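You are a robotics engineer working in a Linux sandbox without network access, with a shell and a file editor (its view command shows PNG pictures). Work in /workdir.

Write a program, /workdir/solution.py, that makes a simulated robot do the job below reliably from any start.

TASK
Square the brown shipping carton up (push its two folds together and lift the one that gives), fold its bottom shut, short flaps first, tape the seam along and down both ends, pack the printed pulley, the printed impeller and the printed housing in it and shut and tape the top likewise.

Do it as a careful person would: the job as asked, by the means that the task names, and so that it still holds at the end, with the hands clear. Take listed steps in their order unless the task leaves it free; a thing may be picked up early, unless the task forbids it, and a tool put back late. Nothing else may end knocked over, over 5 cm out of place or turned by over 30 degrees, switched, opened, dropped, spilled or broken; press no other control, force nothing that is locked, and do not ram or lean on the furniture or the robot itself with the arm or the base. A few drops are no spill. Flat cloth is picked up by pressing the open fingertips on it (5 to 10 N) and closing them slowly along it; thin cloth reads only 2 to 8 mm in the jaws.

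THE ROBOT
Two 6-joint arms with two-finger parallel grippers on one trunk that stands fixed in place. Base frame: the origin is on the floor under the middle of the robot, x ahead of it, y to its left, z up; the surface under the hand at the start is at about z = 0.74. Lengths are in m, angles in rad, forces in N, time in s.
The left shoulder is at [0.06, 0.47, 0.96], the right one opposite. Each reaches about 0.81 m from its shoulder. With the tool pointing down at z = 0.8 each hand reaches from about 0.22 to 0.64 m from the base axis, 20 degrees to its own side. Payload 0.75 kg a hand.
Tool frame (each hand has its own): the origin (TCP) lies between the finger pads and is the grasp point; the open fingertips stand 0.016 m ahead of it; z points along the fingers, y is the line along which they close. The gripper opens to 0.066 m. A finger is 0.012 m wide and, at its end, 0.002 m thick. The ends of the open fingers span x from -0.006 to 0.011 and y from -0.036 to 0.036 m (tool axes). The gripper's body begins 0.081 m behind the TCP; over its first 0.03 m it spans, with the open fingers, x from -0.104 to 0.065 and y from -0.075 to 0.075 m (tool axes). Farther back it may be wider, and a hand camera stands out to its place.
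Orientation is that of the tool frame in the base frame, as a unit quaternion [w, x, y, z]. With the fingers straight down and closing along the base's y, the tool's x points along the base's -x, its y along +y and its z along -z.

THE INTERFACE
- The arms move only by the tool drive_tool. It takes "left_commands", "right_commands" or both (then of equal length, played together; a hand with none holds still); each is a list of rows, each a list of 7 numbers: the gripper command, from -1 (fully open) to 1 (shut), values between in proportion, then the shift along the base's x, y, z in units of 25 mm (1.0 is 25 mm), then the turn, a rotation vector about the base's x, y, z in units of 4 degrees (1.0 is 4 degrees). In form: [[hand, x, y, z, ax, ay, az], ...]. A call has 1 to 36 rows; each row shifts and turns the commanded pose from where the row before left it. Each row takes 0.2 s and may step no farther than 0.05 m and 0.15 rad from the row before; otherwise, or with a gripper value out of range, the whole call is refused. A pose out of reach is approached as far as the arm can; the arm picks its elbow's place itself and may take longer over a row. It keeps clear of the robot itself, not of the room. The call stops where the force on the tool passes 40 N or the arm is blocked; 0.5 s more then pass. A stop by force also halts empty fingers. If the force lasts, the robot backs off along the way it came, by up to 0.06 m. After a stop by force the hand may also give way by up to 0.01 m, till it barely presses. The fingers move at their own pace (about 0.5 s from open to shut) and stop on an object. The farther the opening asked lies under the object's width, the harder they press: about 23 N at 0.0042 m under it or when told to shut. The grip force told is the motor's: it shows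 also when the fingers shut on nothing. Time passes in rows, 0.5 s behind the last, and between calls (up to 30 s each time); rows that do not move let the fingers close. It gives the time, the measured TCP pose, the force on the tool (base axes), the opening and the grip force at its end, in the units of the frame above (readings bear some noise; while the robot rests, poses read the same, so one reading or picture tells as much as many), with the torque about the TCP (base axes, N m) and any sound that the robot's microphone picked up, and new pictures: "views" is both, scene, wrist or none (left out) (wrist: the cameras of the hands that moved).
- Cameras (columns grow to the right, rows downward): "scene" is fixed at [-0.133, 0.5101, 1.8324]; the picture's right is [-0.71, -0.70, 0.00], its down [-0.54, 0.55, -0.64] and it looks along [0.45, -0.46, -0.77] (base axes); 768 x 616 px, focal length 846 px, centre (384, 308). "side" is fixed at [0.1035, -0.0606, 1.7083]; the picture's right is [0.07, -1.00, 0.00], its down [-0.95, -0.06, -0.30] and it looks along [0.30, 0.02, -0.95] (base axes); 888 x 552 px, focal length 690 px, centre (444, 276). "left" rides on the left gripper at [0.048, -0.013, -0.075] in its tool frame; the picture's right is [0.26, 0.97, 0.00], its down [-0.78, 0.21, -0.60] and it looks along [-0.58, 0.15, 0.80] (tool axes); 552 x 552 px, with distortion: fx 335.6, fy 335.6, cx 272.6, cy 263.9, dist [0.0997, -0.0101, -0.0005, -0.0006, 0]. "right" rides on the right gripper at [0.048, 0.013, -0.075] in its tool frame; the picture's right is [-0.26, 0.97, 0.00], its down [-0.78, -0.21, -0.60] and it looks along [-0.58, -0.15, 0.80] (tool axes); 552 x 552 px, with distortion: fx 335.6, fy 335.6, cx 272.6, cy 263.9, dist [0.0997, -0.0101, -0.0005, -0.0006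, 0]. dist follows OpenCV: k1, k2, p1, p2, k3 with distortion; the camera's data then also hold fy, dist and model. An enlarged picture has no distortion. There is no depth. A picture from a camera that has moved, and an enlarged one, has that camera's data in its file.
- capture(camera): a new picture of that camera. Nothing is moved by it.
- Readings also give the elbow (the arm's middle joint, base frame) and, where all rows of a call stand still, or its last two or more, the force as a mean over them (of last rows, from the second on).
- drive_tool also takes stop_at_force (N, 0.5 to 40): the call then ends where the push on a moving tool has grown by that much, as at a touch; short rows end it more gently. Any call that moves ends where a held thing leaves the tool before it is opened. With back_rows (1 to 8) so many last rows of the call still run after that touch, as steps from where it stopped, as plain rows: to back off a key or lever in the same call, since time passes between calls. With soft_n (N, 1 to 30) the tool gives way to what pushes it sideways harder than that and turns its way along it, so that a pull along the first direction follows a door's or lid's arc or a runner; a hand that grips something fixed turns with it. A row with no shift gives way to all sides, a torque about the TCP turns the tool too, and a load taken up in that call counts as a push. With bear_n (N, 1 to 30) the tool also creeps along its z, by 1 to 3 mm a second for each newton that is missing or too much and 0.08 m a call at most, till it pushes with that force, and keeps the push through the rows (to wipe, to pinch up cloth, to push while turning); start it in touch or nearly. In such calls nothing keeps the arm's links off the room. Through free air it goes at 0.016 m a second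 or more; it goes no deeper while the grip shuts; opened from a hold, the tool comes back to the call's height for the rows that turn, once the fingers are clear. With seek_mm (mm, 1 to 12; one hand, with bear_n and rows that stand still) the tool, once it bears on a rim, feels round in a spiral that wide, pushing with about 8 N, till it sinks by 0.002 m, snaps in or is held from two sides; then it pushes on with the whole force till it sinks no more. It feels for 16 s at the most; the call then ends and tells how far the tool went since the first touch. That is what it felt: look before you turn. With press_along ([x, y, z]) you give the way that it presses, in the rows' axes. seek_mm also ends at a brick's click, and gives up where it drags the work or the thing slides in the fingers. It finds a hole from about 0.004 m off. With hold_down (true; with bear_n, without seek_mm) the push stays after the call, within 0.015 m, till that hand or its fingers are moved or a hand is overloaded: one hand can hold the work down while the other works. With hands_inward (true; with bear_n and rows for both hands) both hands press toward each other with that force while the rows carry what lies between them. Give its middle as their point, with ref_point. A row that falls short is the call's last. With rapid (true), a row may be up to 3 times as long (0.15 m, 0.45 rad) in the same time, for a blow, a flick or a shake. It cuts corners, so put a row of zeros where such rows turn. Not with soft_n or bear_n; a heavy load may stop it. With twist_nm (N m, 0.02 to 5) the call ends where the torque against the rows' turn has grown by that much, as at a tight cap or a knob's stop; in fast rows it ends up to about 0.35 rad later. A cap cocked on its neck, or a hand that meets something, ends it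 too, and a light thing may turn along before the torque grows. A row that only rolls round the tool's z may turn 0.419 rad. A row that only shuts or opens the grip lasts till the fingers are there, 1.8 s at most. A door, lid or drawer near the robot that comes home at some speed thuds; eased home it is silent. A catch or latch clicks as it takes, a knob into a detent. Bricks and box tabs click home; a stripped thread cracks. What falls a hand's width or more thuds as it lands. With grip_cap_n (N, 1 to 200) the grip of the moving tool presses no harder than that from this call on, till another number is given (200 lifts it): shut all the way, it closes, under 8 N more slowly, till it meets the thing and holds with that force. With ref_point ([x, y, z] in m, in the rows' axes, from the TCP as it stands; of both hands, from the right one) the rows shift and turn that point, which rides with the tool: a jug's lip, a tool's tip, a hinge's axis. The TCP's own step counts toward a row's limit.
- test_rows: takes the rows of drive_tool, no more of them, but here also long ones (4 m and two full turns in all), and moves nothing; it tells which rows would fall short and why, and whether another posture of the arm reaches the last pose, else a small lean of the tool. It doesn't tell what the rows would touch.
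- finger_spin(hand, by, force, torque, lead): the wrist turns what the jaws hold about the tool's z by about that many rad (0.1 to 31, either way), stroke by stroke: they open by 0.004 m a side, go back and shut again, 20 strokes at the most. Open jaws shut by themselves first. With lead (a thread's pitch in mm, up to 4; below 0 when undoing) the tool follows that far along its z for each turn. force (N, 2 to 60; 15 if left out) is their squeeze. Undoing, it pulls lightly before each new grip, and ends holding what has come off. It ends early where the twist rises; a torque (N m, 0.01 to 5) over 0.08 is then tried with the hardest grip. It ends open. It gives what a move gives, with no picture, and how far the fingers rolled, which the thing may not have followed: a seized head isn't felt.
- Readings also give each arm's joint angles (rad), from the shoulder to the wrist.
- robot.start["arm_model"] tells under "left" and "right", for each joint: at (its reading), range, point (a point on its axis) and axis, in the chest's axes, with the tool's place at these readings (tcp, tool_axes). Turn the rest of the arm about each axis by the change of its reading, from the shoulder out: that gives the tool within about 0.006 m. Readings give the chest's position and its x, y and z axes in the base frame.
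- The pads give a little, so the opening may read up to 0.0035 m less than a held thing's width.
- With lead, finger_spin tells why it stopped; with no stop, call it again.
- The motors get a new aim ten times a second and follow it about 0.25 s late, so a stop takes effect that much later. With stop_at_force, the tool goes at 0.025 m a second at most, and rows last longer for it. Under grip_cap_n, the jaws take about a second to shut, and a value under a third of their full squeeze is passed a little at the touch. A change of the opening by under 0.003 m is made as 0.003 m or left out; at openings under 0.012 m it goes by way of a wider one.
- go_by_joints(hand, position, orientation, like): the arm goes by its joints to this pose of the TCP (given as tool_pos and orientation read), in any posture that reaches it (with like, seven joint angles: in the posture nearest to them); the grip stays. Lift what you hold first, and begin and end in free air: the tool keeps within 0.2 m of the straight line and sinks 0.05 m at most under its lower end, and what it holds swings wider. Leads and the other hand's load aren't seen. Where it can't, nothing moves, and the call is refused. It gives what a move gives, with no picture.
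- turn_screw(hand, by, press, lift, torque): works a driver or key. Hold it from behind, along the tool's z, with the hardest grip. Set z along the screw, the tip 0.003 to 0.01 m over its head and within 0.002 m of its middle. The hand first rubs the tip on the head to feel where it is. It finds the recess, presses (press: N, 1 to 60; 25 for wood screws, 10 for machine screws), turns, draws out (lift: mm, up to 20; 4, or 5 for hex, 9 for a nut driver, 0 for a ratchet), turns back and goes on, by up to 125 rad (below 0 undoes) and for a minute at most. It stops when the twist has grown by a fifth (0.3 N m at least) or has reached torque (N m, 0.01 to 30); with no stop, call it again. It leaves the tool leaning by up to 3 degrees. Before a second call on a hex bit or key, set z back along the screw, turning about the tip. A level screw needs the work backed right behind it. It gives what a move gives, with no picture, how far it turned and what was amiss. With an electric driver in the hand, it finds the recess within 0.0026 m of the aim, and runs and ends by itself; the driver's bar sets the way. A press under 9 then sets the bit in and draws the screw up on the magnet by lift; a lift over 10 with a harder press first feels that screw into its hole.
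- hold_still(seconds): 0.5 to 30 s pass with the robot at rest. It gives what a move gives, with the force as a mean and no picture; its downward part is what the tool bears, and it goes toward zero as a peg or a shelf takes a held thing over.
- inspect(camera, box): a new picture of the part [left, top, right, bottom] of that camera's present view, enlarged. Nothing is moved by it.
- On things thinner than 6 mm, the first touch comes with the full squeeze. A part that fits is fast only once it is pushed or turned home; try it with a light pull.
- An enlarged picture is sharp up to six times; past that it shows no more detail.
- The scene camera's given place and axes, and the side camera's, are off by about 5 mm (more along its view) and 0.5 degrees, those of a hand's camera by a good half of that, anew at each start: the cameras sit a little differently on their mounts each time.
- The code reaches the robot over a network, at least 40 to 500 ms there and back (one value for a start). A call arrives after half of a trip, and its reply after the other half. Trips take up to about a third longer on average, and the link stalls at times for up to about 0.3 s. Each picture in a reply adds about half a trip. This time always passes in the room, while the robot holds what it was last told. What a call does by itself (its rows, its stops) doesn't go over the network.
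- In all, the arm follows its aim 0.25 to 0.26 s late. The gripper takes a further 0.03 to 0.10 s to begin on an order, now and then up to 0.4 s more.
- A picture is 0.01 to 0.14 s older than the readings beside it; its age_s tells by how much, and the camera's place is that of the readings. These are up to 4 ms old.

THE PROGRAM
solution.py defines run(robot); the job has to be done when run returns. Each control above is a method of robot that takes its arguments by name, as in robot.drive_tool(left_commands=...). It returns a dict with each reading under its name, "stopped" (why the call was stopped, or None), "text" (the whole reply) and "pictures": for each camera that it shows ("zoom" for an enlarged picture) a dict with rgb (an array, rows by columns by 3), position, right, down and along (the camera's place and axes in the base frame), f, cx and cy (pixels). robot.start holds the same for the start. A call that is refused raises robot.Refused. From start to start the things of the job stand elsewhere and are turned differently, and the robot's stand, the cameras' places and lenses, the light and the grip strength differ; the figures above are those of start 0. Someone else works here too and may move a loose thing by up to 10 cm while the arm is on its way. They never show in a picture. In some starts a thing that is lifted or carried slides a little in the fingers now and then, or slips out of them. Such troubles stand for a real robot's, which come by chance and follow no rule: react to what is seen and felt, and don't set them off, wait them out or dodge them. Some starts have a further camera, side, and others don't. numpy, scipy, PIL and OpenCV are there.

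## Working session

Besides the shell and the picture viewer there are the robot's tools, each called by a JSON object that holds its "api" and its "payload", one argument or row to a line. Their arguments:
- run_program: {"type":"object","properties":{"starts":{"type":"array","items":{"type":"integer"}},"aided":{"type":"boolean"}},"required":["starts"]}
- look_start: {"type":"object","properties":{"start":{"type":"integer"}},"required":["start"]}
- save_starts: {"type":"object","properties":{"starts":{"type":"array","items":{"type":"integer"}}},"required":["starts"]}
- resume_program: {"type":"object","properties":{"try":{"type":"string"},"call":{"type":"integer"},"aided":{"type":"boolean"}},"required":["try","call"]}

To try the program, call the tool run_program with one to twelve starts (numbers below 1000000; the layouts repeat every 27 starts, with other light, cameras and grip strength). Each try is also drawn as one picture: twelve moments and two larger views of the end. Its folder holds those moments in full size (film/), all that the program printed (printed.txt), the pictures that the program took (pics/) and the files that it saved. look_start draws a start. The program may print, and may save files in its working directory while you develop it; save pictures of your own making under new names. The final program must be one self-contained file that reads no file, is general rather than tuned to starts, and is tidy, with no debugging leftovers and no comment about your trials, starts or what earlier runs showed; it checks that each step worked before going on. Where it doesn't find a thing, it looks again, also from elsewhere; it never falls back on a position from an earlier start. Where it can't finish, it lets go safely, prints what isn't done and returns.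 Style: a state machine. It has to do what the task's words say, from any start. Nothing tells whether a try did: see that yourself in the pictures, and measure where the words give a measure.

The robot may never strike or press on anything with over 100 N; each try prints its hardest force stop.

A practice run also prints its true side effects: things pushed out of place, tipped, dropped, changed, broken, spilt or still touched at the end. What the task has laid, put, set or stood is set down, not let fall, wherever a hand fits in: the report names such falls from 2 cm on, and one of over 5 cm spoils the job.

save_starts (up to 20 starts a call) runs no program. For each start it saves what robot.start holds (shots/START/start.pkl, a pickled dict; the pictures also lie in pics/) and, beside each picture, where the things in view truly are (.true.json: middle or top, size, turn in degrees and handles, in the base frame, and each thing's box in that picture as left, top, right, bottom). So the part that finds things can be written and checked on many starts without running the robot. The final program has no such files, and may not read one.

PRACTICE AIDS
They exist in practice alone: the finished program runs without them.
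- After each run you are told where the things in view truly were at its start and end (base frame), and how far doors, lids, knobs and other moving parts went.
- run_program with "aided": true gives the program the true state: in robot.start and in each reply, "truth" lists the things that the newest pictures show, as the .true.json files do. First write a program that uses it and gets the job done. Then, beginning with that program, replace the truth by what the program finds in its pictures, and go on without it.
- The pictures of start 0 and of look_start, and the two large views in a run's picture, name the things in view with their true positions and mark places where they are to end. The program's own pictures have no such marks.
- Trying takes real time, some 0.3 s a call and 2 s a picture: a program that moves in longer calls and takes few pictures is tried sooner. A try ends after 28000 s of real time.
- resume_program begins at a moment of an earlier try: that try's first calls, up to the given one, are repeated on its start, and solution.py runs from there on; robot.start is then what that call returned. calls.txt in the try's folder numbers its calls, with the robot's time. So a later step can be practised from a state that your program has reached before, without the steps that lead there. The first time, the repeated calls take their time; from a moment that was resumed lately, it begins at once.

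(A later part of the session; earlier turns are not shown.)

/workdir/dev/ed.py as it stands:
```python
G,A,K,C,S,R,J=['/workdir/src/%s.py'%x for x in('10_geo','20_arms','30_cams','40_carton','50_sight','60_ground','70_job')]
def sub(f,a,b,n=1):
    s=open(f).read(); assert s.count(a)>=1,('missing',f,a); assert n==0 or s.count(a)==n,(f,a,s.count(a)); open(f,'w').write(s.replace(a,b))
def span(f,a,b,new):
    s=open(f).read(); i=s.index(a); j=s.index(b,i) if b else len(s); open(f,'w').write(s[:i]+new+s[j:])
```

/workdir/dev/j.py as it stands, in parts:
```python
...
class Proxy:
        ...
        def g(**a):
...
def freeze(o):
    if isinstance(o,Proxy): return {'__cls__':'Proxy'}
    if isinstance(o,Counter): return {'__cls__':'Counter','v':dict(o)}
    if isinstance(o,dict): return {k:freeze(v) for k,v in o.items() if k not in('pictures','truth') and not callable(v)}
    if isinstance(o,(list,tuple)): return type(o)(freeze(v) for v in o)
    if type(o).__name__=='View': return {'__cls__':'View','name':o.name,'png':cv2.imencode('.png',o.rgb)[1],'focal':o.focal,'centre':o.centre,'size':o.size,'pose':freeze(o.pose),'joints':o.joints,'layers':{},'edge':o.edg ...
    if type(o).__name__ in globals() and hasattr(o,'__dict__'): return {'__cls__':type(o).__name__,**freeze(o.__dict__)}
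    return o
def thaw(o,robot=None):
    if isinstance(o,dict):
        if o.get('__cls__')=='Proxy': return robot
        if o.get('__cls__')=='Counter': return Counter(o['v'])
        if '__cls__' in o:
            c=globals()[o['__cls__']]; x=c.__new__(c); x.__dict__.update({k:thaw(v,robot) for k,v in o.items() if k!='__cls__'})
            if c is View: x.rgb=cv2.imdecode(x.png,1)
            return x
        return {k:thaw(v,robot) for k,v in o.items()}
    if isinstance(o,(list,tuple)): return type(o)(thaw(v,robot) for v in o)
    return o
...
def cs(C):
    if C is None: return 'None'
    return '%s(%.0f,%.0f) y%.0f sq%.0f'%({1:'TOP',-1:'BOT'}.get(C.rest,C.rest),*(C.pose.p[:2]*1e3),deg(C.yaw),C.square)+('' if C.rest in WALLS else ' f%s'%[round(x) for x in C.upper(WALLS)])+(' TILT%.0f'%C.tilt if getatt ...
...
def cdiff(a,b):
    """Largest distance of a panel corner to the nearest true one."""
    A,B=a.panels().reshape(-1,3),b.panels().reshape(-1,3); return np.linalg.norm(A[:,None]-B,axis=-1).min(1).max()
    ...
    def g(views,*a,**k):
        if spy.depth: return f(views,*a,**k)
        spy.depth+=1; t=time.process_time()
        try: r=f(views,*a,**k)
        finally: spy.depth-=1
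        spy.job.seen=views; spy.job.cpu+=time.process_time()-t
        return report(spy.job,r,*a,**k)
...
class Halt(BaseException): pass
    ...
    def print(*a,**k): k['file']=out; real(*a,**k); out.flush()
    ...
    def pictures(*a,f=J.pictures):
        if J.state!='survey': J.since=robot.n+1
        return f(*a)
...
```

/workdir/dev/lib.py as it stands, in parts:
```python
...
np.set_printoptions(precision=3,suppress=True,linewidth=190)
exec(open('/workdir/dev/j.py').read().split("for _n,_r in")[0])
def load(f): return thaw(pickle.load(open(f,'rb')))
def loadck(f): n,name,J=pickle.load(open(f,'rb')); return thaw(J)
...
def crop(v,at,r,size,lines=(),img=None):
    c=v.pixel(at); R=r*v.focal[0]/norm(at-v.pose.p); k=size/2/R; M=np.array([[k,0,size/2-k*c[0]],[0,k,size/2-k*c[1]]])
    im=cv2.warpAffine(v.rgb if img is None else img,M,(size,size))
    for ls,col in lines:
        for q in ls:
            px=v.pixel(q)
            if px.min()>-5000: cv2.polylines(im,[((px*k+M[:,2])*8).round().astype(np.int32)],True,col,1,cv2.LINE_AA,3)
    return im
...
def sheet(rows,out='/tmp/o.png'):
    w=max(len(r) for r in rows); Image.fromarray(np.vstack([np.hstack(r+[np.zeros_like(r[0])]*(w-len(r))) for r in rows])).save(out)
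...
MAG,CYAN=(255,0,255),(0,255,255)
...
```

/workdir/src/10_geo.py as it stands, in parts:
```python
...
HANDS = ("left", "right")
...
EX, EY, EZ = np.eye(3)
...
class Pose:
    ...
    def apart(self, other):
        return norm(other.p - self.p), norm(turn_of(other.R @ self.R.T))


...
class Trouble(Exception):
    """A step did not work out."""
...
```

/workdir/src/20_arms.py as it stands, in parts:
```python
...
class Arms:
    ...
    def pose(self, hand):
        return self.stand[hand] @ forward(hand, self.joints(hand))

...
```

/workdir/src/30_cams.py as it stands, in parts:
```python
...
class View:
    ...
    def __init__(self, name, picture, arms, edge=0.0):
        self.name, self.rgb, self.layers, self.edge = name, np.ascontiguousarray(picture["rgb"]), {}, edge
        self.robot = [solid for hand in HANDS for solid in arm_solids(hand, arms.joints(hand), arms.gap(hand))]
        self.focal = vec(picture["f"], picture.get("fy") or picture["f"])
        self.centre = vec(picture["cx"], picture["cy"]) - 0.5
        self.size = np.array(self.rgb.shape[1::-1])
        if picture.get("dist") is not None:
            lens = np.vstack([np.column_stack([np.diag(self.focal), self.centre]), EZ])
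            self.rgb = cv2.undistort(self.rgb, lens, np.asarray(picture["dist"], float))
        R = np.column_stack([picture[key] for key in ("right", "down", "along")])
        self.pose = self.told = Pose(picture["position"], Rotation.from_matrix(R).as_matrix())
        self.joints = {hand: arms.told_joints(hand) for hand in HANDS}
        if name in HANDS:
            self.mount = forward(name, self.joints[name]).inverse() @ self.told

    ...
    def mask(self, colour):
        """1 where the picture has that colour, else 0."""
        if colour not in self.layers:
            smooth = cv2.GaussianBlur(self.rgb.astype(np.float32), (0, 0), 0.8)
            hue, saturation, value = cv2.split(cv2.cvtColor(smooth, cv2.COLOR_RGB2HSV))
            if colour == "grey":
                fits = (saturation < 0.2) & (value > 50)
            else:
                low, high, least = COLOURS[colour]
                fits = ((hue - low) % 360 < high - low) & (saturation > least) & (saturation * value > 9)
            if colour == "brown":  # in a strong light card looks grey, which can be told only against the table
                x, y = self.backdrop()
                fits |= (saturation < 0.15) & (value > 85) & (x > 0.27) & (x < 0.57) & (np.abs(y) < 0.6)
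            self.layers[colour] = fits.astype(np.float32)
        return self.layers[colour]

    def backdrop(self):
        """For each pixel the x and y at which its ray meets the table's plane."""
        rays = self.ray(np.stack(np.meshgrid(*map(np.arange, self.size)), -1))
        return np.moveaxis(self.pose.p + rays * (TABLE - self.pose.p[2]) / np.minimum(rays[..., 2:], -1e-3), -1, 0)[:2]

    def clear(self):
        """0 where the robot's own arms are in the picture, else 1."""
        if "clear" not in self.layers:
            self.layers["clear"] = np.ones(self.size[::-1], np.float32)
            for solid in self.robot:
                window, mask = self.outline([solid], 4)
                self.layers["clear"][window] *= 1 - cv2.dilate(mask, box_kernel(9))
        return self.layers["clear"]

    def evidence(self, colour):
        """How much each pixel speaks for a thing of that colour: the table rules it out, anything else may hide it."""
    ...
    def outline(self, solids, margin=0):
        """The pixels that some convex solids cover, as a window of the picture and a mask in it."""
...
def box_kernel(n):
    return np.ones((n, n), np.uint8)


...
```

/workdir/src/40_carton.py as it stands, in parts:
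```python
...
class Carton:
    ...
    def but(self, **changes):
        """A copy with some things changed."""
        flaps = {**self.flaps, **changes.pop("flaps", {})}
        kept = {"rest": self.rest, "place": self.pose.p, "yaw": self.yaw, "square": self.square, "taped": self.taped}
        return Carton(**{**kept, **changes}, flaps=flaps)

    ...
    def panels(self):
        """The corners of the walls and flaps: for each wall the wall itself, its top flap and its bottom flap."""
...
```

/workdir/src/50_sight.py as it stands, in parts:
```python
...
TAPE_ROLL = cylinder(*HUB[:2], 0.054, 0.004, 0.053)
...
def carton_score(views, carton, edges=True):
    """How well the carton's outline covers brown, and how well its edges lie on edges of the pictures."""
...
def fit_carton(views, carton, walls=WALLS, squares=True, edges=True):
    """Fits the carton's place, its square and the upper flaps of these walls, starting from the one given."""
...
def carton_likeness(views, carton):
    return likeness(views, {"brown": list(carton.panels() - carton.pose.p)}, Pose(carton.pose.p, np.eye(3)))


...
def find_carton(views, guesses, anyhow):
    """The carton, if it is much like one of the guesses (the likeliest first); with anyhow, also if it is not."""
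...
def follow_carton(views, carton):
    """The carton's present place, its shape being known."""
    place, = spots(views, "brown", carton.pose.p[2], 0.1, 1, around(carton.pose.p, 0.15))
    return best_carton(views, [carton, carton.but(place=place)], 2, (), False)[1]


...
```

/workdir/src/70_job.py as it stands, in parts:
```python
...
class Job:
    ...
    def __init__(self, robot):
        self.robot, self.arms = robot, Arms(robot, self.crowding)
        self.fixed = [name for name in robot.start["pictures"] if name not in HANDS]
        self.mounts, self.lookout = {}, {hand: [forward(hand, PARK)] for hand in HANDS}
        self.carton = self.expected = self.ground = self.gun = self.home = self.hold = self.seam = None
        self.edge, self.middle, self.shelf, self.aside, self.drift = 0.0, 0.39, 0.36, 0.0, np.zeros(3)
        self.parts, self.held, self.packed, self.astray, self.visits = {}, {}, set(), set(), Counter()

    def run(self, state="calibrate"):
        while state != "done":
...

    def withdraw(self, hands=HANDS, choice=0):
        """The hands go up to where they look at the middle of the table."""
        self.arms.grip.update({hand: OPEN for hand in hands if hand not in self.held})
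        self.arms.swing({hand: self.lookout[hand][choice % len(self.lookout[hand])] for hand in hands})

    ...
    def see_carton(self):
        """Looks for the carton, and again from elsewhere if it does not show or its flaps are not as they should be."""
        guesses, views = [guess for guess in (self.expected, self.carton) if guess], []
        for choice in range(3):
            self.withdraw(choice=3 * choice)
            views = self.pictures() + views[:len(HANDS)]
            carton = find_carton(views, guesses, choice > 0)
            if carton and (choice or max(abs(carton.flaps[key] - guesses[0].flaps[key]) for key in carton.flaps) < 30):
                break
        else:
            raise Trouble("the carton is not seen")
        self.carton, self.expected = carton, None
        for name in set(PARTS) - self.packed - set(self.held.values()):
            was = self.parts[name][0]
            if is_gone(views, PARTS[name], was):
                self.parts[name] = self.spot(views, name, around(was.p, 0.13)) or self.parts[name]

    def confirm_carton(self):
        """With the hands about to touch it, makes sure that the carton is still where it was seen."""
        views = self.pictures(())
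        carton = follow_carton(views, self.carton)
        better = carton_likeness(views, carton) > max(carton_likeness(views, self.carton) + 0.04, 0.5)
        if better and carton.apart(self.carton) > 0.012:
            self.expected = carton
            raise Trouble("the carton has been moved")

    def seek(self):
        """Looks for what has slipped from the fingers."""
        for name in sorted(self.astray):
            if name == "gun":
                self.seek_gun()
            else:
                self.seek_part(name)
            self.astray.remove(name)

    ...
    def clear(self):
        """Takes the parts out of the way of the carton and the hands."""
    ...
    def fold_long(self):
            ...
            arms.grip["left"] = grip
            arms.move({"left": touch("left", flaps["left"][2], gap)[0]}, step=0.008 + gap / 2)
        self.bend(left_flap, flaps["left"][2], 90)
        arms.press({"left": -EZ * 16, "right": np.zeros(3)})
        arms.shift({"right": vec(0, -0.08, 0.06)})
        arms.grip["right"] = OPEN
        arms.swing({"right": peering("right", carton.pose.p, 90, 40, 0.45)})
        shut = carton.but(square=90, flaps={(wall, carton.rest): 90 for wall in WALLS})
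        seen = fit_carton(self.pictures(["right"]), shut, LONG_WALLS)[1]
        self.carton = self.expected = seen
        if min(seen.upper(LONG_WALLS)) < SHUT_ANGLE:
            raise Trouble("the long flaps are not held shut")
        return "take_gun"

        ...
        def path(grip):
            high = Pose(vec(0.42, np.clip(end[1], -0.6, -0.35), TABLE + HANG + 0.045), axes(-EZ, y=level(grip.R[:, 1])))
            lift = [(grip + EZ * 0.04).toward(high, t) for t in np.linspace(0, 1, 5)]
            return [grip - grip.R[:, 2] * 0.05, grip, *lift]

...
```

```bash
cd /workdir; export OMP_NUM_THREADS=1; grep -v "^      " runs/082_start376/log.txt | cut -c1-150 | sed -n '/>roll/,/>fold_long/p' | head -24; cat > /tmp/a.py <<'E'
exec(open('/workdir/dev/lib.py').read())
rows=[]
for n in (291,305,356):
    d=load(glob.glob('runs/082_start376/cf[i]*_%03d.pkl'%n)[0]); C=d['result']; print(n,cs(C),[v.name for v in d['views']])
    rows.append([crop(v,C.pose.p+EZ*.03,.2,400,[(C.panels(),MAG)]) for v in d['views'][:4]])
sheet(rows)
E
python /tmp/a.py
```

```text
>roll #143 t=221
    find #164 BOT(392,2) y89 sq92 f[0, 1, 0, 69] | true None d0 
    find #169 BOT(392,1) y89 sq90 f[0, 0, 0, 66] | true None d0 
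>fold_short #169 t=258
fold_short: a flap does not follow the fingers
    find #194 BOT(391,21) y87 sq87 f[2, 100, 0, 77] | true None d0 
>fold_short #194 t=318
    find #212 BOT(399,31) y87 sq88 f[2, 100, 1, 86] | true None d0 
>turn #212 t=350
turn: TEST halt
    find #233 BOT(383,-5) y132 sq88 f[43, 100, -2, 86] | true None d0 
    find #238 BOT(384,-5) y132 sq88 f[2, 100, -2, 86] | true None d0 
>turn #238 t=404
    find #252 BOT(364,-43) y179 sq88 f[54, 100, -2, 86] | true None d0 
    find #257 BOT(363,-43) y179 sq88 f[54, 100, -2, -20] | true None d0 
>turn #257 t=459
    find #271 BOT(396,0) y270 sq88 f[0, 100, -1, -44] | true None d0 
    find #276 BOT(395,0) y270 sq87 f[-1, 100, 0, -22] | true None d0 
>fold_short #276 t=521
    find #291 BOT(395,-2) y268 sq88 f[1, 100, -2, 100] | true None d0 
>turn #291 t=575
    find #305 BOT(365,-45) y181 sq88 f[66, 100, -2, 100] | true None d0 
    find #310 BOT(364,-45) y181 sq87 f[55, 100, -2, 100] | true None d0 
>fold_long #310 t=608
291 BOT(395,-2) y268 sq88 f[1, 100, -2, 100] ['left', 'right', 'scene', 'side']
305 BOT(365,-45) y181 sq88 f[66, 100, -2, 100] ['left', 'right', 'scene', 'side']
356 BOT(364,-49) y181 sq88 f[70, 90, 90, 90] ['right', 'scene', 'side']
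```

View /tmp/o.png

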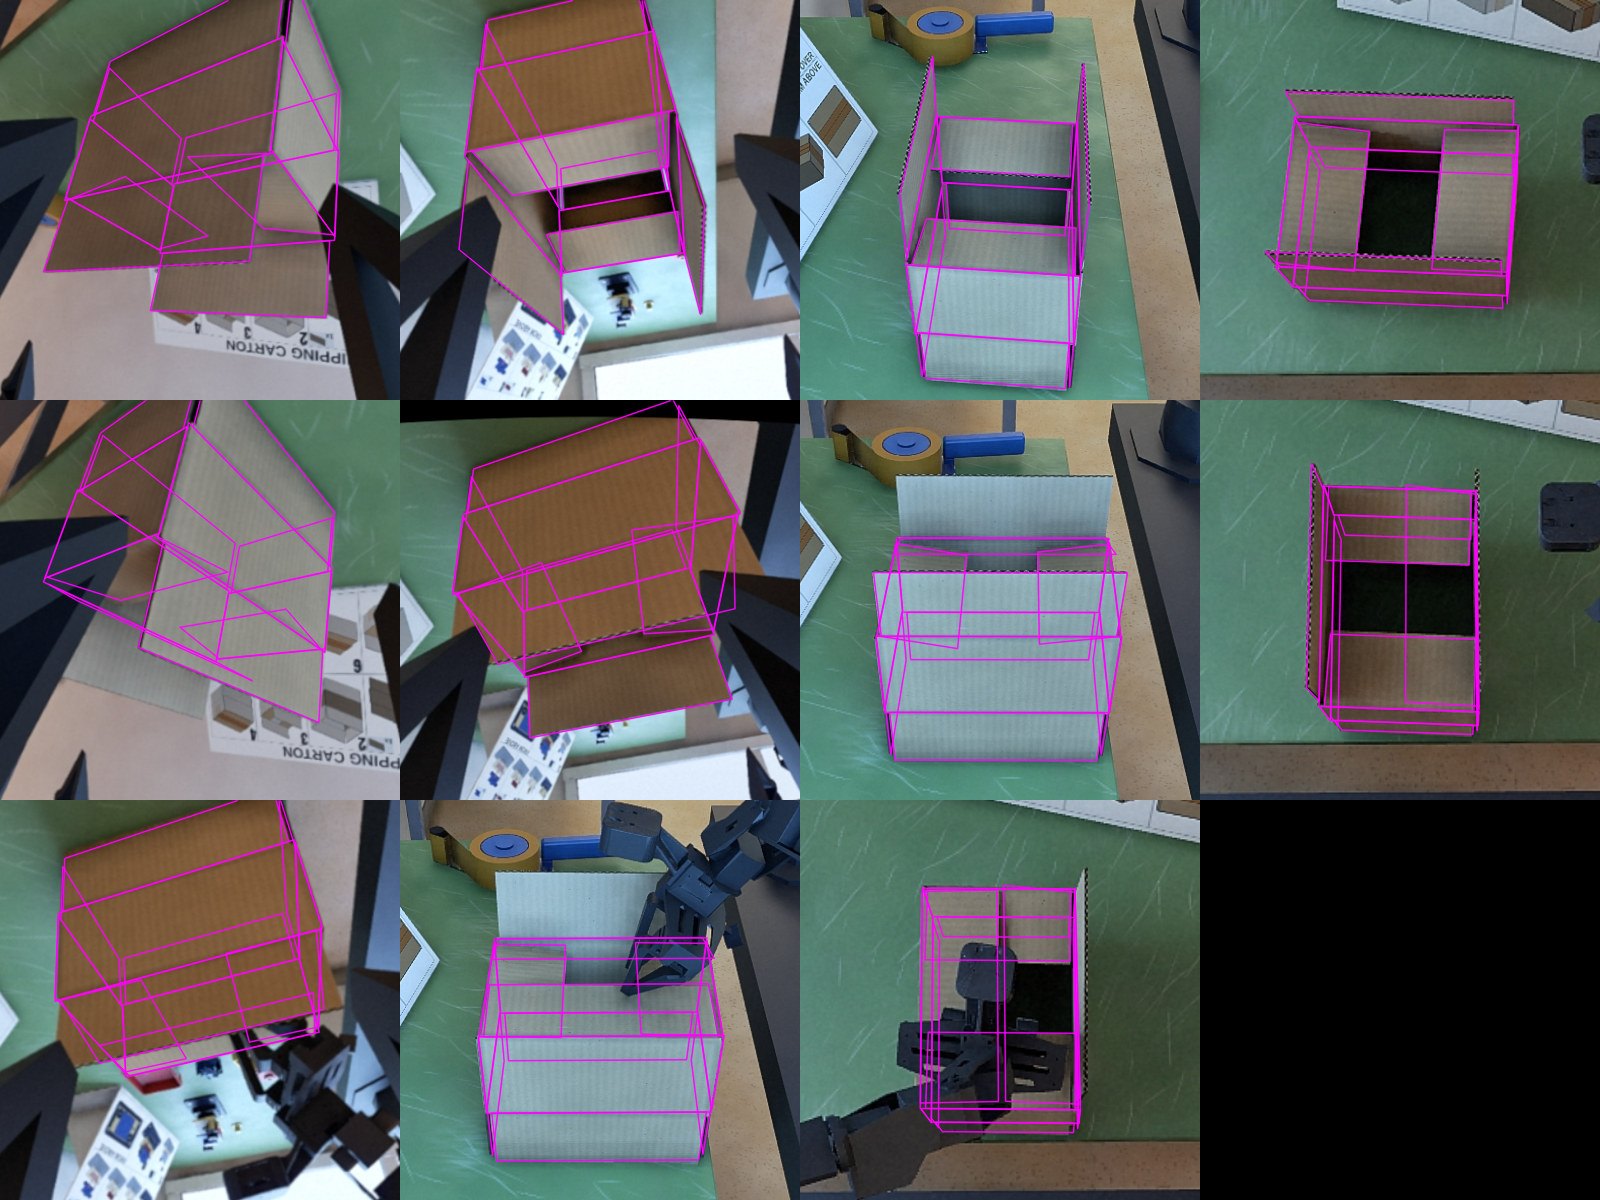

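```bash
cd /workdir; export OMP_NUM_THREADS=1; cat > /tmp/a.py <<'E'
exec(open('/workdir/dev/lib.py').read())
rows=[]
for f,fl in (('082_start376/cfind_305',{('front',-1):0}),('082_start376/cfind_164',{('right',-1):0}),('082_start364/cfit_259',{('back',-1):90})):
    d=load('runs/%s.pkl'%f); C=d['result']; T=C.but(flaps=fl); print(f,cs(C))
    for v in d['views']:
        print('  ',v.name,'cover %.0f %.0f'%(carton_score([v],C,False),carton_score([v],T,False)),'edges %.0f %.0f'%(carton_score([v],C)-carton_score([v],C,False),carton_score([v],T)-carton_score([v],T,False)))
    r=[]
    for v in [v for v in d['views'] if v.name in ('scene','right')]:
        e=np.clip(v.evidence('brown')*120+128,0,255).astype(np.uint8)
        r+=[crop(v,C.pose.p+EZ*.03,.22,400,[(T.panels(),MAG)]),crop(v,C.pose.p+EZ*.03,.22,400,[(C.panels(),MAG)],np.dstack([e]*3))]
    rows.append(r)
    v=[v for v in d['views'] if v.name=='scene'][0]; hsv=cv2.cvtColor(cv2.GaussianBlur(v.rgb.astype(np.float32),(0,0),.8),cv2.COLOR_RGB2HSV)
    w,m=v.outline(list(T.panels())); print('   carton',np.percentile(hsv[w][m>0],[5,25,50,75,95],axis=0).T.round(2).tolist())
    x,y=v.backdrop(); t=(v.mask('table')>0)&(x>.27)&(x<.57)&(abs(y)<.6); t[w][m>0]=0; print('   table',np.percentile(hsv[t],[2,10,50,90,98],axis=0).T.round(2).tolist())
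sheet(rows)
E
python /tmp/a.py
```

```text
082_start376/cfind_305 BOT(365,-45) y181 sq88 f[66, 100, -2, 100]
   left cover 27813 27571 edges 4276 4411
   right cover 59987 60565 edges 5792 6038
   scene cover -41650 -54255 edges 6429 7527
   side cover 11577 11577 edges 4313 6058
   carton [[165.27, 190.71, 192.22, 195.86, 200.26], [0.09, 0.21, 0.21, 0.24, 0.26], [99.72, 156.17, 169.62, 177.57, 189.0]]
   table [[142.06, 153.77, 162.96, 168.2, 174.18], [0.28, 0.37, 0.42, 0.44, 0.45], [98.74, 118.88, 149.4, 160.57, 165.49]]
082_start376/cfind_164 BOT(392,2) y89 sq92 f[0, 1, 0, 69]
   left cover 43248 43207 edges 6431 6780
   right cover 47700 47700 edges 7325 7882
   scene cover -40942 -49590 edges 8393 9718
   side cover 9216 11210 edges 5071 5462
   carton [[163.01, 191.97, 194.28, 198.85, 201.22], [0.08, 0.21, 0.22, 0.28, 0.32], [61.75, 109.36, 172.75, 184.42, 199.17]]
   table [[135.95, 148.86, 163.26, 168.33, 174.95], [0.2, 0.32, 0.42, 0.44, 0.46], [93.54, 116.85, 147.54, 161.54, 165.91]]
082_start364/cfit_259 BOT(362,-40) y0 sq87 f[88, 90, -48, 90]
   right cover 32290 32331 edges 6552 5715
   scene cover 46085 44556 edges 6780 7747
   carton [[41.15, 54.06, 149.4, 154.27, 170.03], [0.06, 0.07, 0.09, 0.13, 0.26], [145.65, 219.51, 235.32, 244.0, 251.76]]
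   table [[119.96, 141.68, 145.9, 149.94, 155.3], [0.25, 0.29, 0.32, 0.34, 0.35], [177.95, 204.28, 221.52, 232.49, 238.73]]
```

View /tmp/o.png

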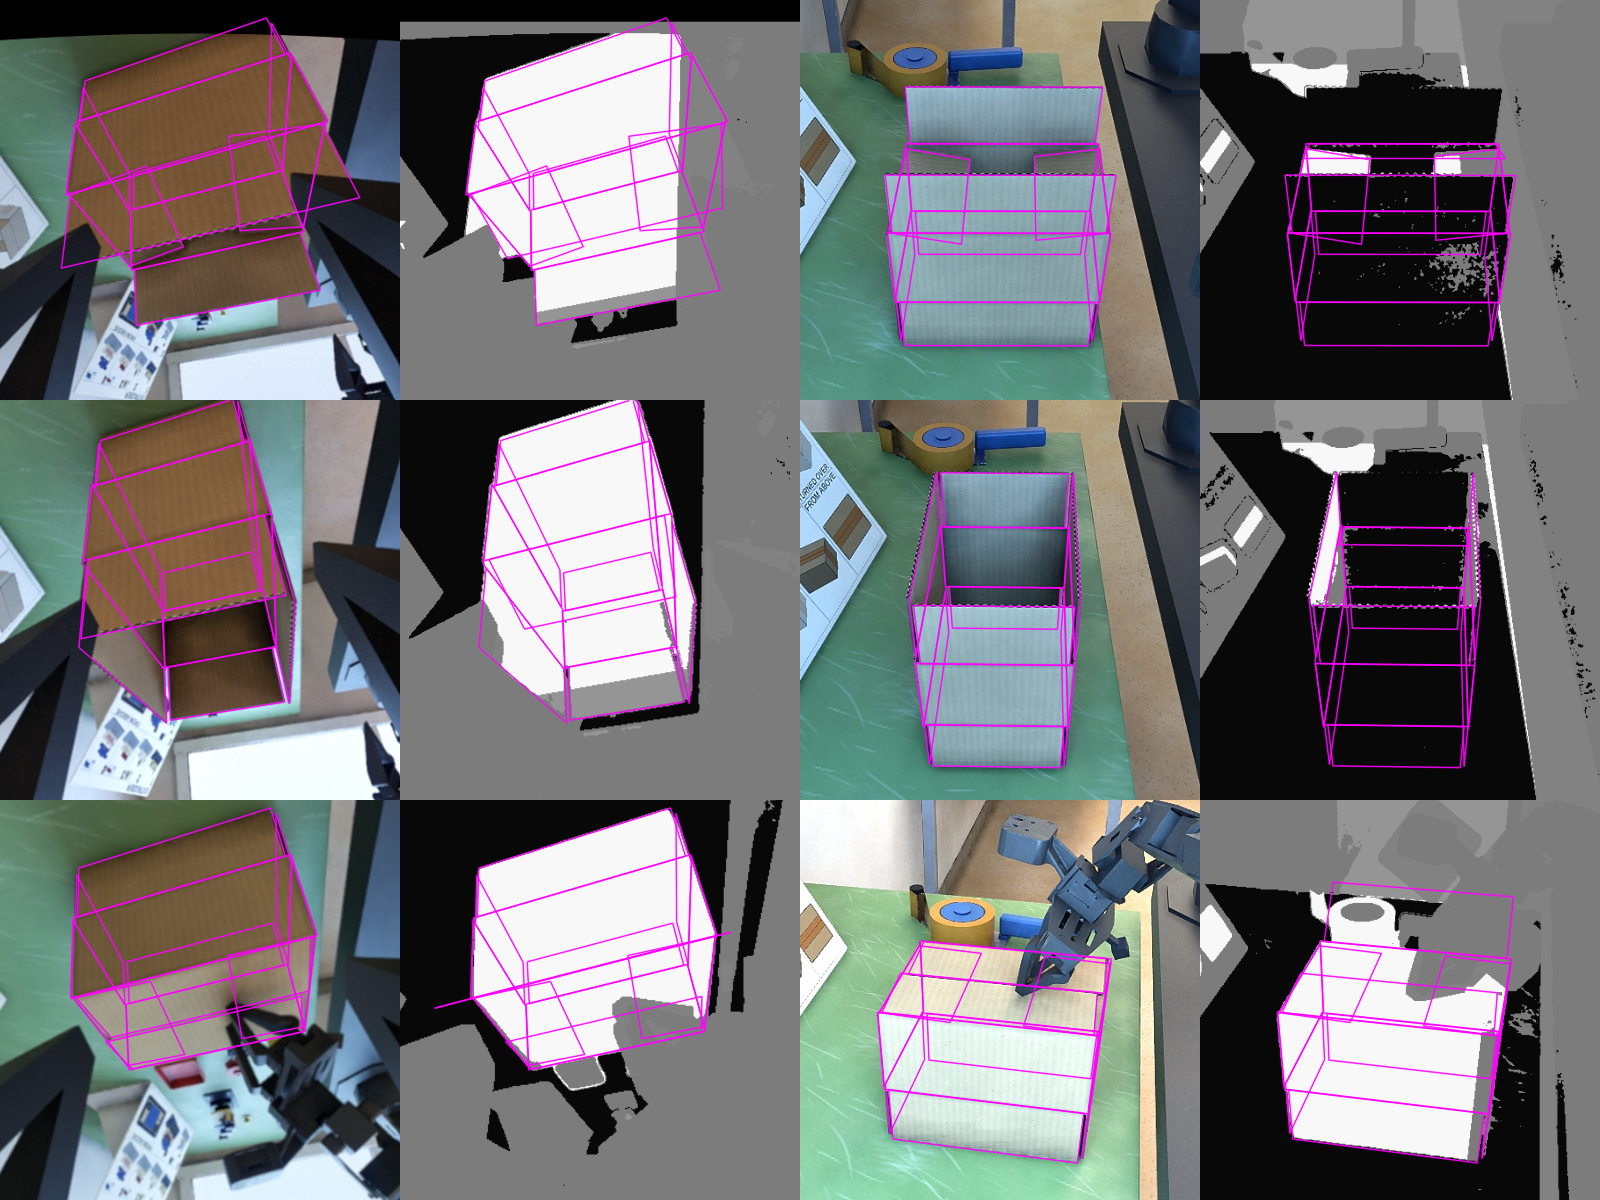

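```bash
cd /workdir; export OMP_NUM_THREADS=1; cat > /tmp/g.py <<'E'
exec(open('/workdir/dev/lib.py').read())
ds=[d for r in ('074','075','076','077','078','082') for d in sorted(glob.glob('/workdir/runs/%s*'%r))]
for dd in ds[int(sys.argv[1])::2]:
    fs=sorted(glob.glob(dd+'/cfind*')); acc={}
    for f in fs[2:16:2]:
        d=load(f); C=d['result']
        if C is None: continue
        for v in d['views'][:4]:
            L=np.log(cv2.GaussianBlur(v.rgb.astype(np.float32),(0,0),.8)+5); g=L[...,1]-(L[...,0]+L[...,2])/2
            w,m=v.outline(list(C.panels())[::3],6); M=np.zeros(g.shape,np.uint8); M[w]=cv2.erode(m,box_kernel(9)); st=(v.mask('surely table')*v.clear())>0
            w,m=v.outline(list(C.panels()),6); O=np.zeros(g.shape,np.uint8); O[w]=cv2.dilate(m,box_kernel(9))
            x,y=v.backdrop(); t=st&(O==0)&(x>.27)&(x<.57)&(abs(y)<.5)
            if t.sum()<500 or M.sum()<500: continue
            med=np.median(g[st]); a=acc.setdefault('hand' if v.name in HANDS else v.name,[]); c=(M>0)
            a.append([med,(c&st).sum()/c.sum(),(c&st&(g>.13)).sum()/c.sum(),(c&st&(g>.5*med)).sum()/c.sum(),(g[t]<=.13).mean(),(g[t]<=.5*med).mean()])
    print(dd[14:],' | '.join('%s m%.2f c %.2f %.2f %.2f t %.2f %.2f'%(k[:2],np.median(np.array(a)[:,0]),*np.array(a).max(0)[1:]) for k,a in acc.items()))
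E
(python /tmp/g.py 0 > /tmp/g0 & python /tmp/g.py 1 > /tmp/g1; wait); sort /tmp/g0 /tmp/g1
```

```text
074_start242 ha m0.29 c 0.02 0.00 0.00 t 0.53 0.10 | sc m0.28 c 0.00 0.00 0.00 t 0.00 0.00 | si m0.27 c 0.00 0.00 0.00 t 0.01 0.03
074_start243 ha m0.28 c 0.00 0.00 0.00 t 0.08 0.07 | sc m0.23 c 0.00 0.00 0.00 t 0.25 0.20 | si m0.25 c 0.00 0.00 0.00 t 0.00 0.00
074_start245 ha m0.26 c 0.00 0.00 0.00 t 0.05 0.04 | sc m0.26 c 0.00 0.00 0.00 t 0.09 0.08 | si m0.26 c 0.00 0.00 0.00 t 0.00 0.00
074_start250 ha m0.28 c 0.00 0.00 0.00 t 0.25 0.10 | sc m0.31 c 0.00 0.00 0.00 t 0.00 0.01 | si m0.29 c 0.00 0.00 0.00 t 0.00 0.01
074_start259 ha m0.29 c 0.06 0.00 0.00 t 0.00 0.01 | sc m0.27 c 0.00 0.00 0.00 t 0.08 0.09 | si m0.29 c 0.00 0.00 0.00 t 0.00 0.00
074_start263 ha m0.29 c 0.08 0.00 0.00 t 0.04 0.04 | sc m0.28 c 0.00 0.00 0.00 t 0.03 0.06 | si m0.27 c 0.00 0.00 0.00 t 0.00 0.00
075_start271 ha m0.28 c 0.00 0.00 0.00 t 0.33 0.06 | sc m0.28 c 0.07 0.00 0.00 t 0.00 0.00 | si m0.27 c 0.00 0.00 0.00 t 0.00 0.00
075_start274 ha m0.28 c 0.05 0.00 0.00 t 0.01 0.01 | sc m0.27 c 0.00 0.00 0.00 t 0.04 0.05
075_start277 ha m0.27 c 0.00 0.00 0.00 t 0.41 0.18 | sc m0.29 c 0.00 0.00 0.00 t 0.00 0.00
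075_start280 ha m0.28 c 0.00 0.00 0.00 t 0.14 0.12 | sc m0.24 c 0.00 0.00 0.00 t 0.21 0.12
075_start283 ha m0.25 c 0.08 0.00 0.00 t 0.48 0.26 | sc m0.25 c 0.00 0.00 0.00 t 0.00 0.00
075_start292 ha m0.25 c 0.10 0.00 0.00 t 0.47 0.35 | sc m0.24 c 0.00 0.00 0.00 t 0.11 0.05
076_start300 ha m0.28 c 0.01 0.00 0.00 t 0.17 0.09 | sc m0.26 c 0.00 0.00 0.00 t 0.06 0.06 | si m0.29 c 0.00 0.00 0.00 t 0.00 0.00
076_start302 ha m0.27 c 0.09 0.00 0.00 t 0.40 0.17 | sc m0.28 c 0.00 0.00 0.00 t 0.00 0.00 | si m0.26 c 0.00 0.00 0.00 t 0.02 0.02
076_start303 ha m0.28 c 0.11 0.00 0.00 t 0.00 0.01 | sc m0.26 c 0.00 0.00 0.00 t 0.25 0.26 | si m0.28 c 0.00 0.00 0.00 t 0.00 0.00
076_start305 ha m0.26 c 0.02 0.00 0.00 t 0.56 0.20 | sc m0.29 c 0.00 0.00 0.00 t 0.00 0.00 | si m0.26 c 0.00 0.00 0.00 t 0.02 0.02
076_start306 ha m0.25 c 0.00 0.00 0.00 t 0.46 0.17 | sc m0.26 c 0.00 0.00 0.00 t 0.00 0.00 | si m0.23 c 0.00 0.00 0.00 t 0.04 0.02
076_start308 ha m0.27 c 0.00 0.00 0.00 t 0.14 0.10 | sc m0.25 c 0.00 0.00 0.00 t 0.20 0.17 | si m0.28 c 0.00 0.00 0.00 t 0.02 0.04
077_start309 ha m0.29 c 0.04 0.00 0.00 t 0.26 0.16 | sc m0.25 c 0.00 0.00 0.00 t 0.00 0.00 | si m0.26 c 0.00 0.00 0.00 t 0.00 0.00
077_start311 ha m0.28 c 0.00 0.00 0.00 t 0.01 0.02 | sc m0.25 c 0.00 0.00 0.00 t 0.14 0.13 | si m0.29 c 0.07 0.00 0.00 t 0.00 0.00
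077_start312 ha m0.27 c 0.00 0.00 0.00 t 0.07 0.06 | sc m0.24 c 0.00 0.00 0.00 t 0.19 0.13 | si m0.27 c 0.00 0.00 0.00 t 0.00 0.00
077_start314 ha m0.29 c 0.03 0.00 0.00 t 0.36 0.32 | sc m0.20 c 0.00 0.00 0.00 t 0.27 0.13 | si m0.27 c 0.00 0.00 0.00 t 0.00 0.00
077_start315 ha m0.28 c 0.00 0.00 0.00 t 0.28 0.21 | sc m0.29 c 0.00 0.00 0.00 t 0.00 0.00 | si m0.26 c 0.00 0.00 0.00 t 0.02 0.03
077_start316 ha m0.28 c 0.09 0.00 0.00 t 0.44 0.24 | sc m0.30 c 0.02 0.00 0.00 t 0.00 0.00 | si m0.26 c 0.00 0.00 0.00 t 0.00 0.00
078_start318 ha m0.28 c 0.00 0.00 0.00 t 0.01 0.01 | sc m0.25 c 0.00 0.00 0.00 t 0.20 0.16
078_start320 ha m0.26 c 0.00 0.00 0.00 t 0.04 0.02 | sc m0.21 c 0.00 0.00 0.00 t 0.27 0.12
078_start321 ha m0.28 c 0.01 0.00 0.00 t 0.04 0.04 | sc m0.26 c 0.00 0.00 0.00 t 0.23 0.22 | si m0.28 c 0.00 0.00 0.00 t 0.00 0.00
078_start322 ha m0.28 c 0.01 0.00 0.00 t 0.40 0.15 | sc m0.26 c 0.04 0.00 0.00 t 0.00 0.00
078_start328 ha m0.25 c 0.00 0.00 0.00 t 0.12 0.09 | sc m0.23 c 0.00 0.00 0.00 t 0.22 0.16 | si m0.26 c 0.00 0.00 0.00 t 0.00 0.00
078_start337 ha m0.27 c 0.00 0.00 0.00 t 0.09 0.08 | sc m0.26 c 0.00 0.00 0.00 t 0.18 0.17 | si m0.29 c 0.00 0.00 0.00 t 0.00 0.00
082_start352 ha m0.25 c 0.00 0.00 0.00 t 0.04 0.02 | sc m0.25 c 0.00 0.00 0.00 t 0.41 0.34 | si m0.27 c 0.00 0.00 0.00 t 0.00 0.00
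082_start355 ha m0.29 c 0.00 0.00 0.00 t 0.42 0.32 | sc m0.28 c 0.00 0.00 0.00 t 0.01 0.01 | si m0.27 c 0.00 0.00 0.00 t 0.00 0.01
082_start358 ha m0.28 c 0.01 0.00 0.00 t 0.38 0.22 | sc m0.28 c 0.00 0.00 0.00 t 0.00 0.00
082_start364 ha m0.27 c 0.00 0.00 0.00 t 0.45 0.16 | sc m0.27 c 0.00 0.00 0.00 t 0.00 0.00
082_start374 ha m0.27 c 0.03 0.00 0.00 t 0.34 0.24 | sc m0.25 c 0.00 0.00 0.00 t 0.00 0.00
082_start376 ha m0.26 c 0.00 0.00 0.00 t 0.55 0.18 | sc m0.29 c 0.94 0.00 0.00 t 0.13 0.13 | si m0.26 c 0.00 0.00 0.00 t 0.00 0.00
```

```bash
cd /workdir; export OMP_NUM_THREADS=1; grep -n "surely table\|\.robot\b" src/[3-6]*.py | cut -c1-160; cat > /tmp/e.py <<'E'
exec(open('/workdir/dev/ed.py').read())
sub(K,'''            if colour == "brown":  # in a strong light''','''            if colour == "surely table":  # card in a blue light has the table's hue, but is hardly greener than grey
                red, green, blue = cv2.split(smooth + 5)
                fits &= green * green > 1.27 * red * blue
            if colour == "brown":  # in a strong light''')
sub(K,'self.robot = [solid for hand','self.ignored = [solid for hand')
sub(K,'for solid in self.robot:','for solid in self.ignored:')
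sub(K,'''"""0 where the robot's own arms are in the picture, else 1."""''','''"""0 where the robot's own arms or other ignored things are in the picture, else 1."""''')
sub(J,'''    def withdraw(self, hands''','''    def carton_pictures(self, hands=HANDS):
        """Pictures in which the roll of tape, which may look like card, does not count."""
        views = self.pictures(hands)
        for view in views:
            view.ignored.append(self.gun @ TAPE_ROLL)
        return views

    def withdraw(self, hands''')
sub(J,'views = self.pictures() + views[:len(HANDS)]','views = self.carton_pictures() + views[:len(HANDS)]')
sub(J,'fit_carton(self.pictures(["right"]), shut','fit_carton(self.carton_pictures(["right"]), shut')
span(J,'        """With the hands about to touch it','    def seek(self):','''        """With the hands about to touch it, makes sure that the carton is still where it was seen.

        A place at which it has seemed to be once, and then was not, is not believed again.
        """
        views = self.carton_pictures(())
        carton = follow_carton(views, self.carton)
        better = carton_likeness(views, carton) > max(carton_likeness(views, self.carton) + 0.04, 0.5)
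        if better and all(carton.apart(known) > 0.012 for known in (self.carton, *self.glimpses)):
            self.expected = carton
            self.glimpses.append(carton)
            raise Trouble("the carton has been moved")

''')
sub(J,'''        self.parts, self.held, self.packed, self.astray, self.visits = {}, {}, set(), set(), Counter()
''','''        self.parts, self.held, self.packed, self.astray, self.visits = {}, {}, set(), set(), Counter()
        self.glimpses = []
''')
sub('/workdir/dev/j.py',"'robot':o.robot}","'ignored':o.ignored}")
sub('/workdir/dev/j.py',"if c is View: x.rgb=cv2.imdecode(x.png,1)","if c is View: x.rgb=cv2.imdecode(x.png,1); x.ignored=x.__dict__.get('ignored') or x.robot")
E
python /tmp/e.py; cat > /tmp/ev.py <<'E'
exec(open('/workdir/dev/lib.py').read())
import time
k=int(sys.argv[1]); rng=np.random.default_rng(0); t0=time.time()
must=sorted(glob.glob('/workdir/runs/082_start376/cfind*'))[3:16]+sorted(glob.glob('/workdir/runs/082_start376/cfit*'))[:2]+sorted(glob.glob('/workdir/runs/082_start364/cfit*'))+sorted(glob.glob('/workdir/runs/082_start364/cfollow*'))[-3:]
rest=[f for r in ('074','076','077','082','078_start318','078_start337','075_start28') for f in sorted(glob.glob('/workdir/runs/%s*/cfi*'%r)) if '376' not in f]; rng.shuffle(rest)
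n=0; ds=[]
for f in (must+rest)[k::2]:
    if time.time()-t0>float(sys.argv[2]): break
    d=load(f); C=d['result']; V=d['views']
    if C is None: continue
    ck=[c for c in sorted(glob.glob(os.path.dirname(f)+'/ck_*.pkl')) if int(os.path.basename(c)[3:6])<=d['n']][-1]; gun=loadck(ck).gun
    for v in V: v.ignored=v.ignored+[gun@TAPE_ROLL]
    R=find_carton(V,*d['args']) if 'cfind' in f else follow_carton(V,*d['args']) if 'follow' in f else fit_carton(V,*d['args'])[1]; n+=1
    e=cdiff(R,C) if R else 1; ds.append(e)
    if f in must or e>.008: print(f[14:],len(V),cs(C),'->',cs(R),flush=True)
print(n,'done',np.percentile(ds,[50,75,90]))
E
(python /tmp/ev.py 0 240 > /tmp/g0 2>&1 & python /tmp/ev.py 1 240 > /tmp/g1 2>&1; wait); sort /tmp/g0 /tmp/g1
```

```text
src/30_cams.py:4:    "table": (75, 203, 0.15), "surely table": (75, 203, 0.2), "brown": (15, 55, 0.1), "red": (-70, 10, 0.2),
src/30_cams.py:14:        self.robot = [solid for hand in HANDS for solid in arm_solids(hand, arms.joints(hand), arms.gap(hand))]
src/30_cams.py:75:            for solid in self.robot:
src/30_cams.py:88:            self.layers["for", colour] = (1 + doubt) * seen - (1 - doubt) * self.mask("surely table") * clear - doubt
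075_start283/cfind_296.pkl 3 BOT(398,2) y91 sq88 f[0, 85, -1, 39] -> BOT(398,2) y91 sq88 f[0, 85, -1, 100]
082_start364/cfit_259.pkl 2 BOT(362,-40) y0 sq87 f[88, 90, -48, 90] -> BOT(362,-41) y0 sq87 f[88, 90, 90, 90]
082_start364/cfit_296.pkl 2 BOT(354,-44) y-1 sq88 f[88, 90, -48, 90] -> BOT(354,-43) y0 sq88 f[88, 90, 90, 90]
082_start364/cfit_350.pkl 2 BOT(362,-46) y-1 sq88 f[88, 90, -48, 90] -> BOT(362,-46) y-1 sq88 f[88, 90, 90, 90]
082_start364/cfit_386.pkl 2 BOT(354,-48) y-2 sq88 f[88, 90, 90, 90] -> BOT(354,-48) y-2 sq88 f[88, 90, 90, 90]
082_start364/cfollow_635.pkl 1 BOT(393,-262) y17 sq88 f[90, 90, 90, 90] -> BOT(353,-98) y-3 sq88 f[90, 90, 90, 90]
082_start364/cfollow_650.pkl 1 BOT(374,-264) y-0 sq88 f[90, 90, 90, 90] -> BOT(354,-105) y-1 sq88 f[90, 90, 90, 90]
082_start364/cfollow_665.pkl 1 BOT(388,-247) y18 sq88 f[90, 90, 90, 90] -> BOT(354,-104) y-1 sq88 f[90, 90, 90, 90]
082_start376/cfind_1062.pkl 6 BOT(362,-46) y-181 sq89 f[54, 90, 52, 90] -> BOT(362,-46) y-181 sq89 f[14, 90, 52, 90]
082_start376/cfind_113.pkl 4 front(405,-105) y87 sq2 -> front(405,-105) y87 sq2
082_start376/cfind_143.pkl 4 front(405,-49) y86 sq80 -> front(405,-49) y86 sq80
082_start376/cfind_164.pkl 4 BOT(392,2) y89 sq92 f[0, 1, 0, 69] -> BOT(392,2) y89 sq92 f[0, 1, 0, 0]
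082_start376/cfind_169.pkl 6 BOT(392,1) y89 sq90 f[0, 0, 0, 66] -> BOT(392,1) y89 sq92 f[0, 0, 0, -1]
082_start376/cfind_194.pkl 4 BOT(391,21) y87 sq87 f[2, 100, 0, 77] -> BOT(391,21) y87 sq88 f[2, 100, 0, -12]
082_start376/cfind_212.pkl 4 BOT(399,31) y87 sq88 f[2, 100, 1, 86] -> BOT(399,31) y87 sq87 f[0, 100, 0, -20]
082_start376/cfind_233.pkl 4 BOT(383,-5) y132 sq88 f[43, 100, -2, 86] -> BOT(384,-4) y-47 sq88 f[0, -21, 2, 100]
082_start376/cfind_238.pkl 6 BOT(384,-5) y132 sq88 f[2, 100, -2, 86] -> BOT(383,-5) y132 sq88 f[2, 100, -2, -21]
082_start376/cfind_252.pkl 4 BOT(364,-43) y179 sq88 f[54, 100, -2, 86] -> BOT(364,-43) y180 sq87 f[1, 100, -2, 86]
082_start376/cfind_257.pkl 6 BOT(363,-43) y179 sq88 f[54, 100, -2, -20] -> BOT(363,-43) y-0 sq88 f[-2, -20, 0, 100]
082_start376/cfind_271.pkl 4 BOT(396,0) y270 sq88 f[0, 100, -1, -44] -> BOT(396,1) y270 sq88 f[-2, 100, -2, -20]
082_start376/cfind_276.pkl 6 BOT(395,0) y270 sq87 f[-1, 100, 0, -22] -> BOT(395,0) y270 sq87 f[-1, 100, 0, -22]
082_start376/cfit_356.pkl 3 BOT(364,-49) y181 sq88 f[70, 90, 90, 90] -> BOT(364,-48) y180 sq89 f[-7, 90, 90, 90]
082_start376/cfit_468.pkl 3 BOT(334,-51) y184 sq100 f[67, 90, 92, 90] -> BOT(351,-48) y183 sq86 f[-4, 90, 90, 90]
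23 done [0.001 0.02  0.065]
44 done [0.001 0.004 0.065]
```

```bash
cd /workdir; export OMP_NUM_THREADS=1; cat > /tmp/a.py <<'E'
exec(open('/workdir/dev/lib.py').read())
d=load('runs/082_start364/cfollow_635.pkl'); gun=loadck('runs/082_start364/ck_633_roll.pkl').gun; V=d['views']; v=V[0]; v.ignored=v.ignored+[gun@TAPE_ROLL]; G=d['args'][0]; C=follow_carton(V,G)
print(carton_likeness(V,G),carton_likeness(V,C),carton_score(V,G),carton_score(V,C))
e=np.clip(v.evidence('brown')*120+128,0,255).astype(np.uint8); L=[(C.panels(),MAG),(G.panels(),CYAN)]
sheet([[crop(v,G.pose.p,.3,500,L),crop(v,G.pose.p,.3,500,L,np.dstack([e]*3)),crop(v,G.pose.p,.3,500,L,np.dstack([(v.mask('brown')*v.clear()*200+(1-v.clear())*100).astype(np.uint8)]*3))]])
E
python /tmp/a.py
```

```text
0.5302013158798218 0.49124613404273987 399.4578113728336 778.1566018987119
```

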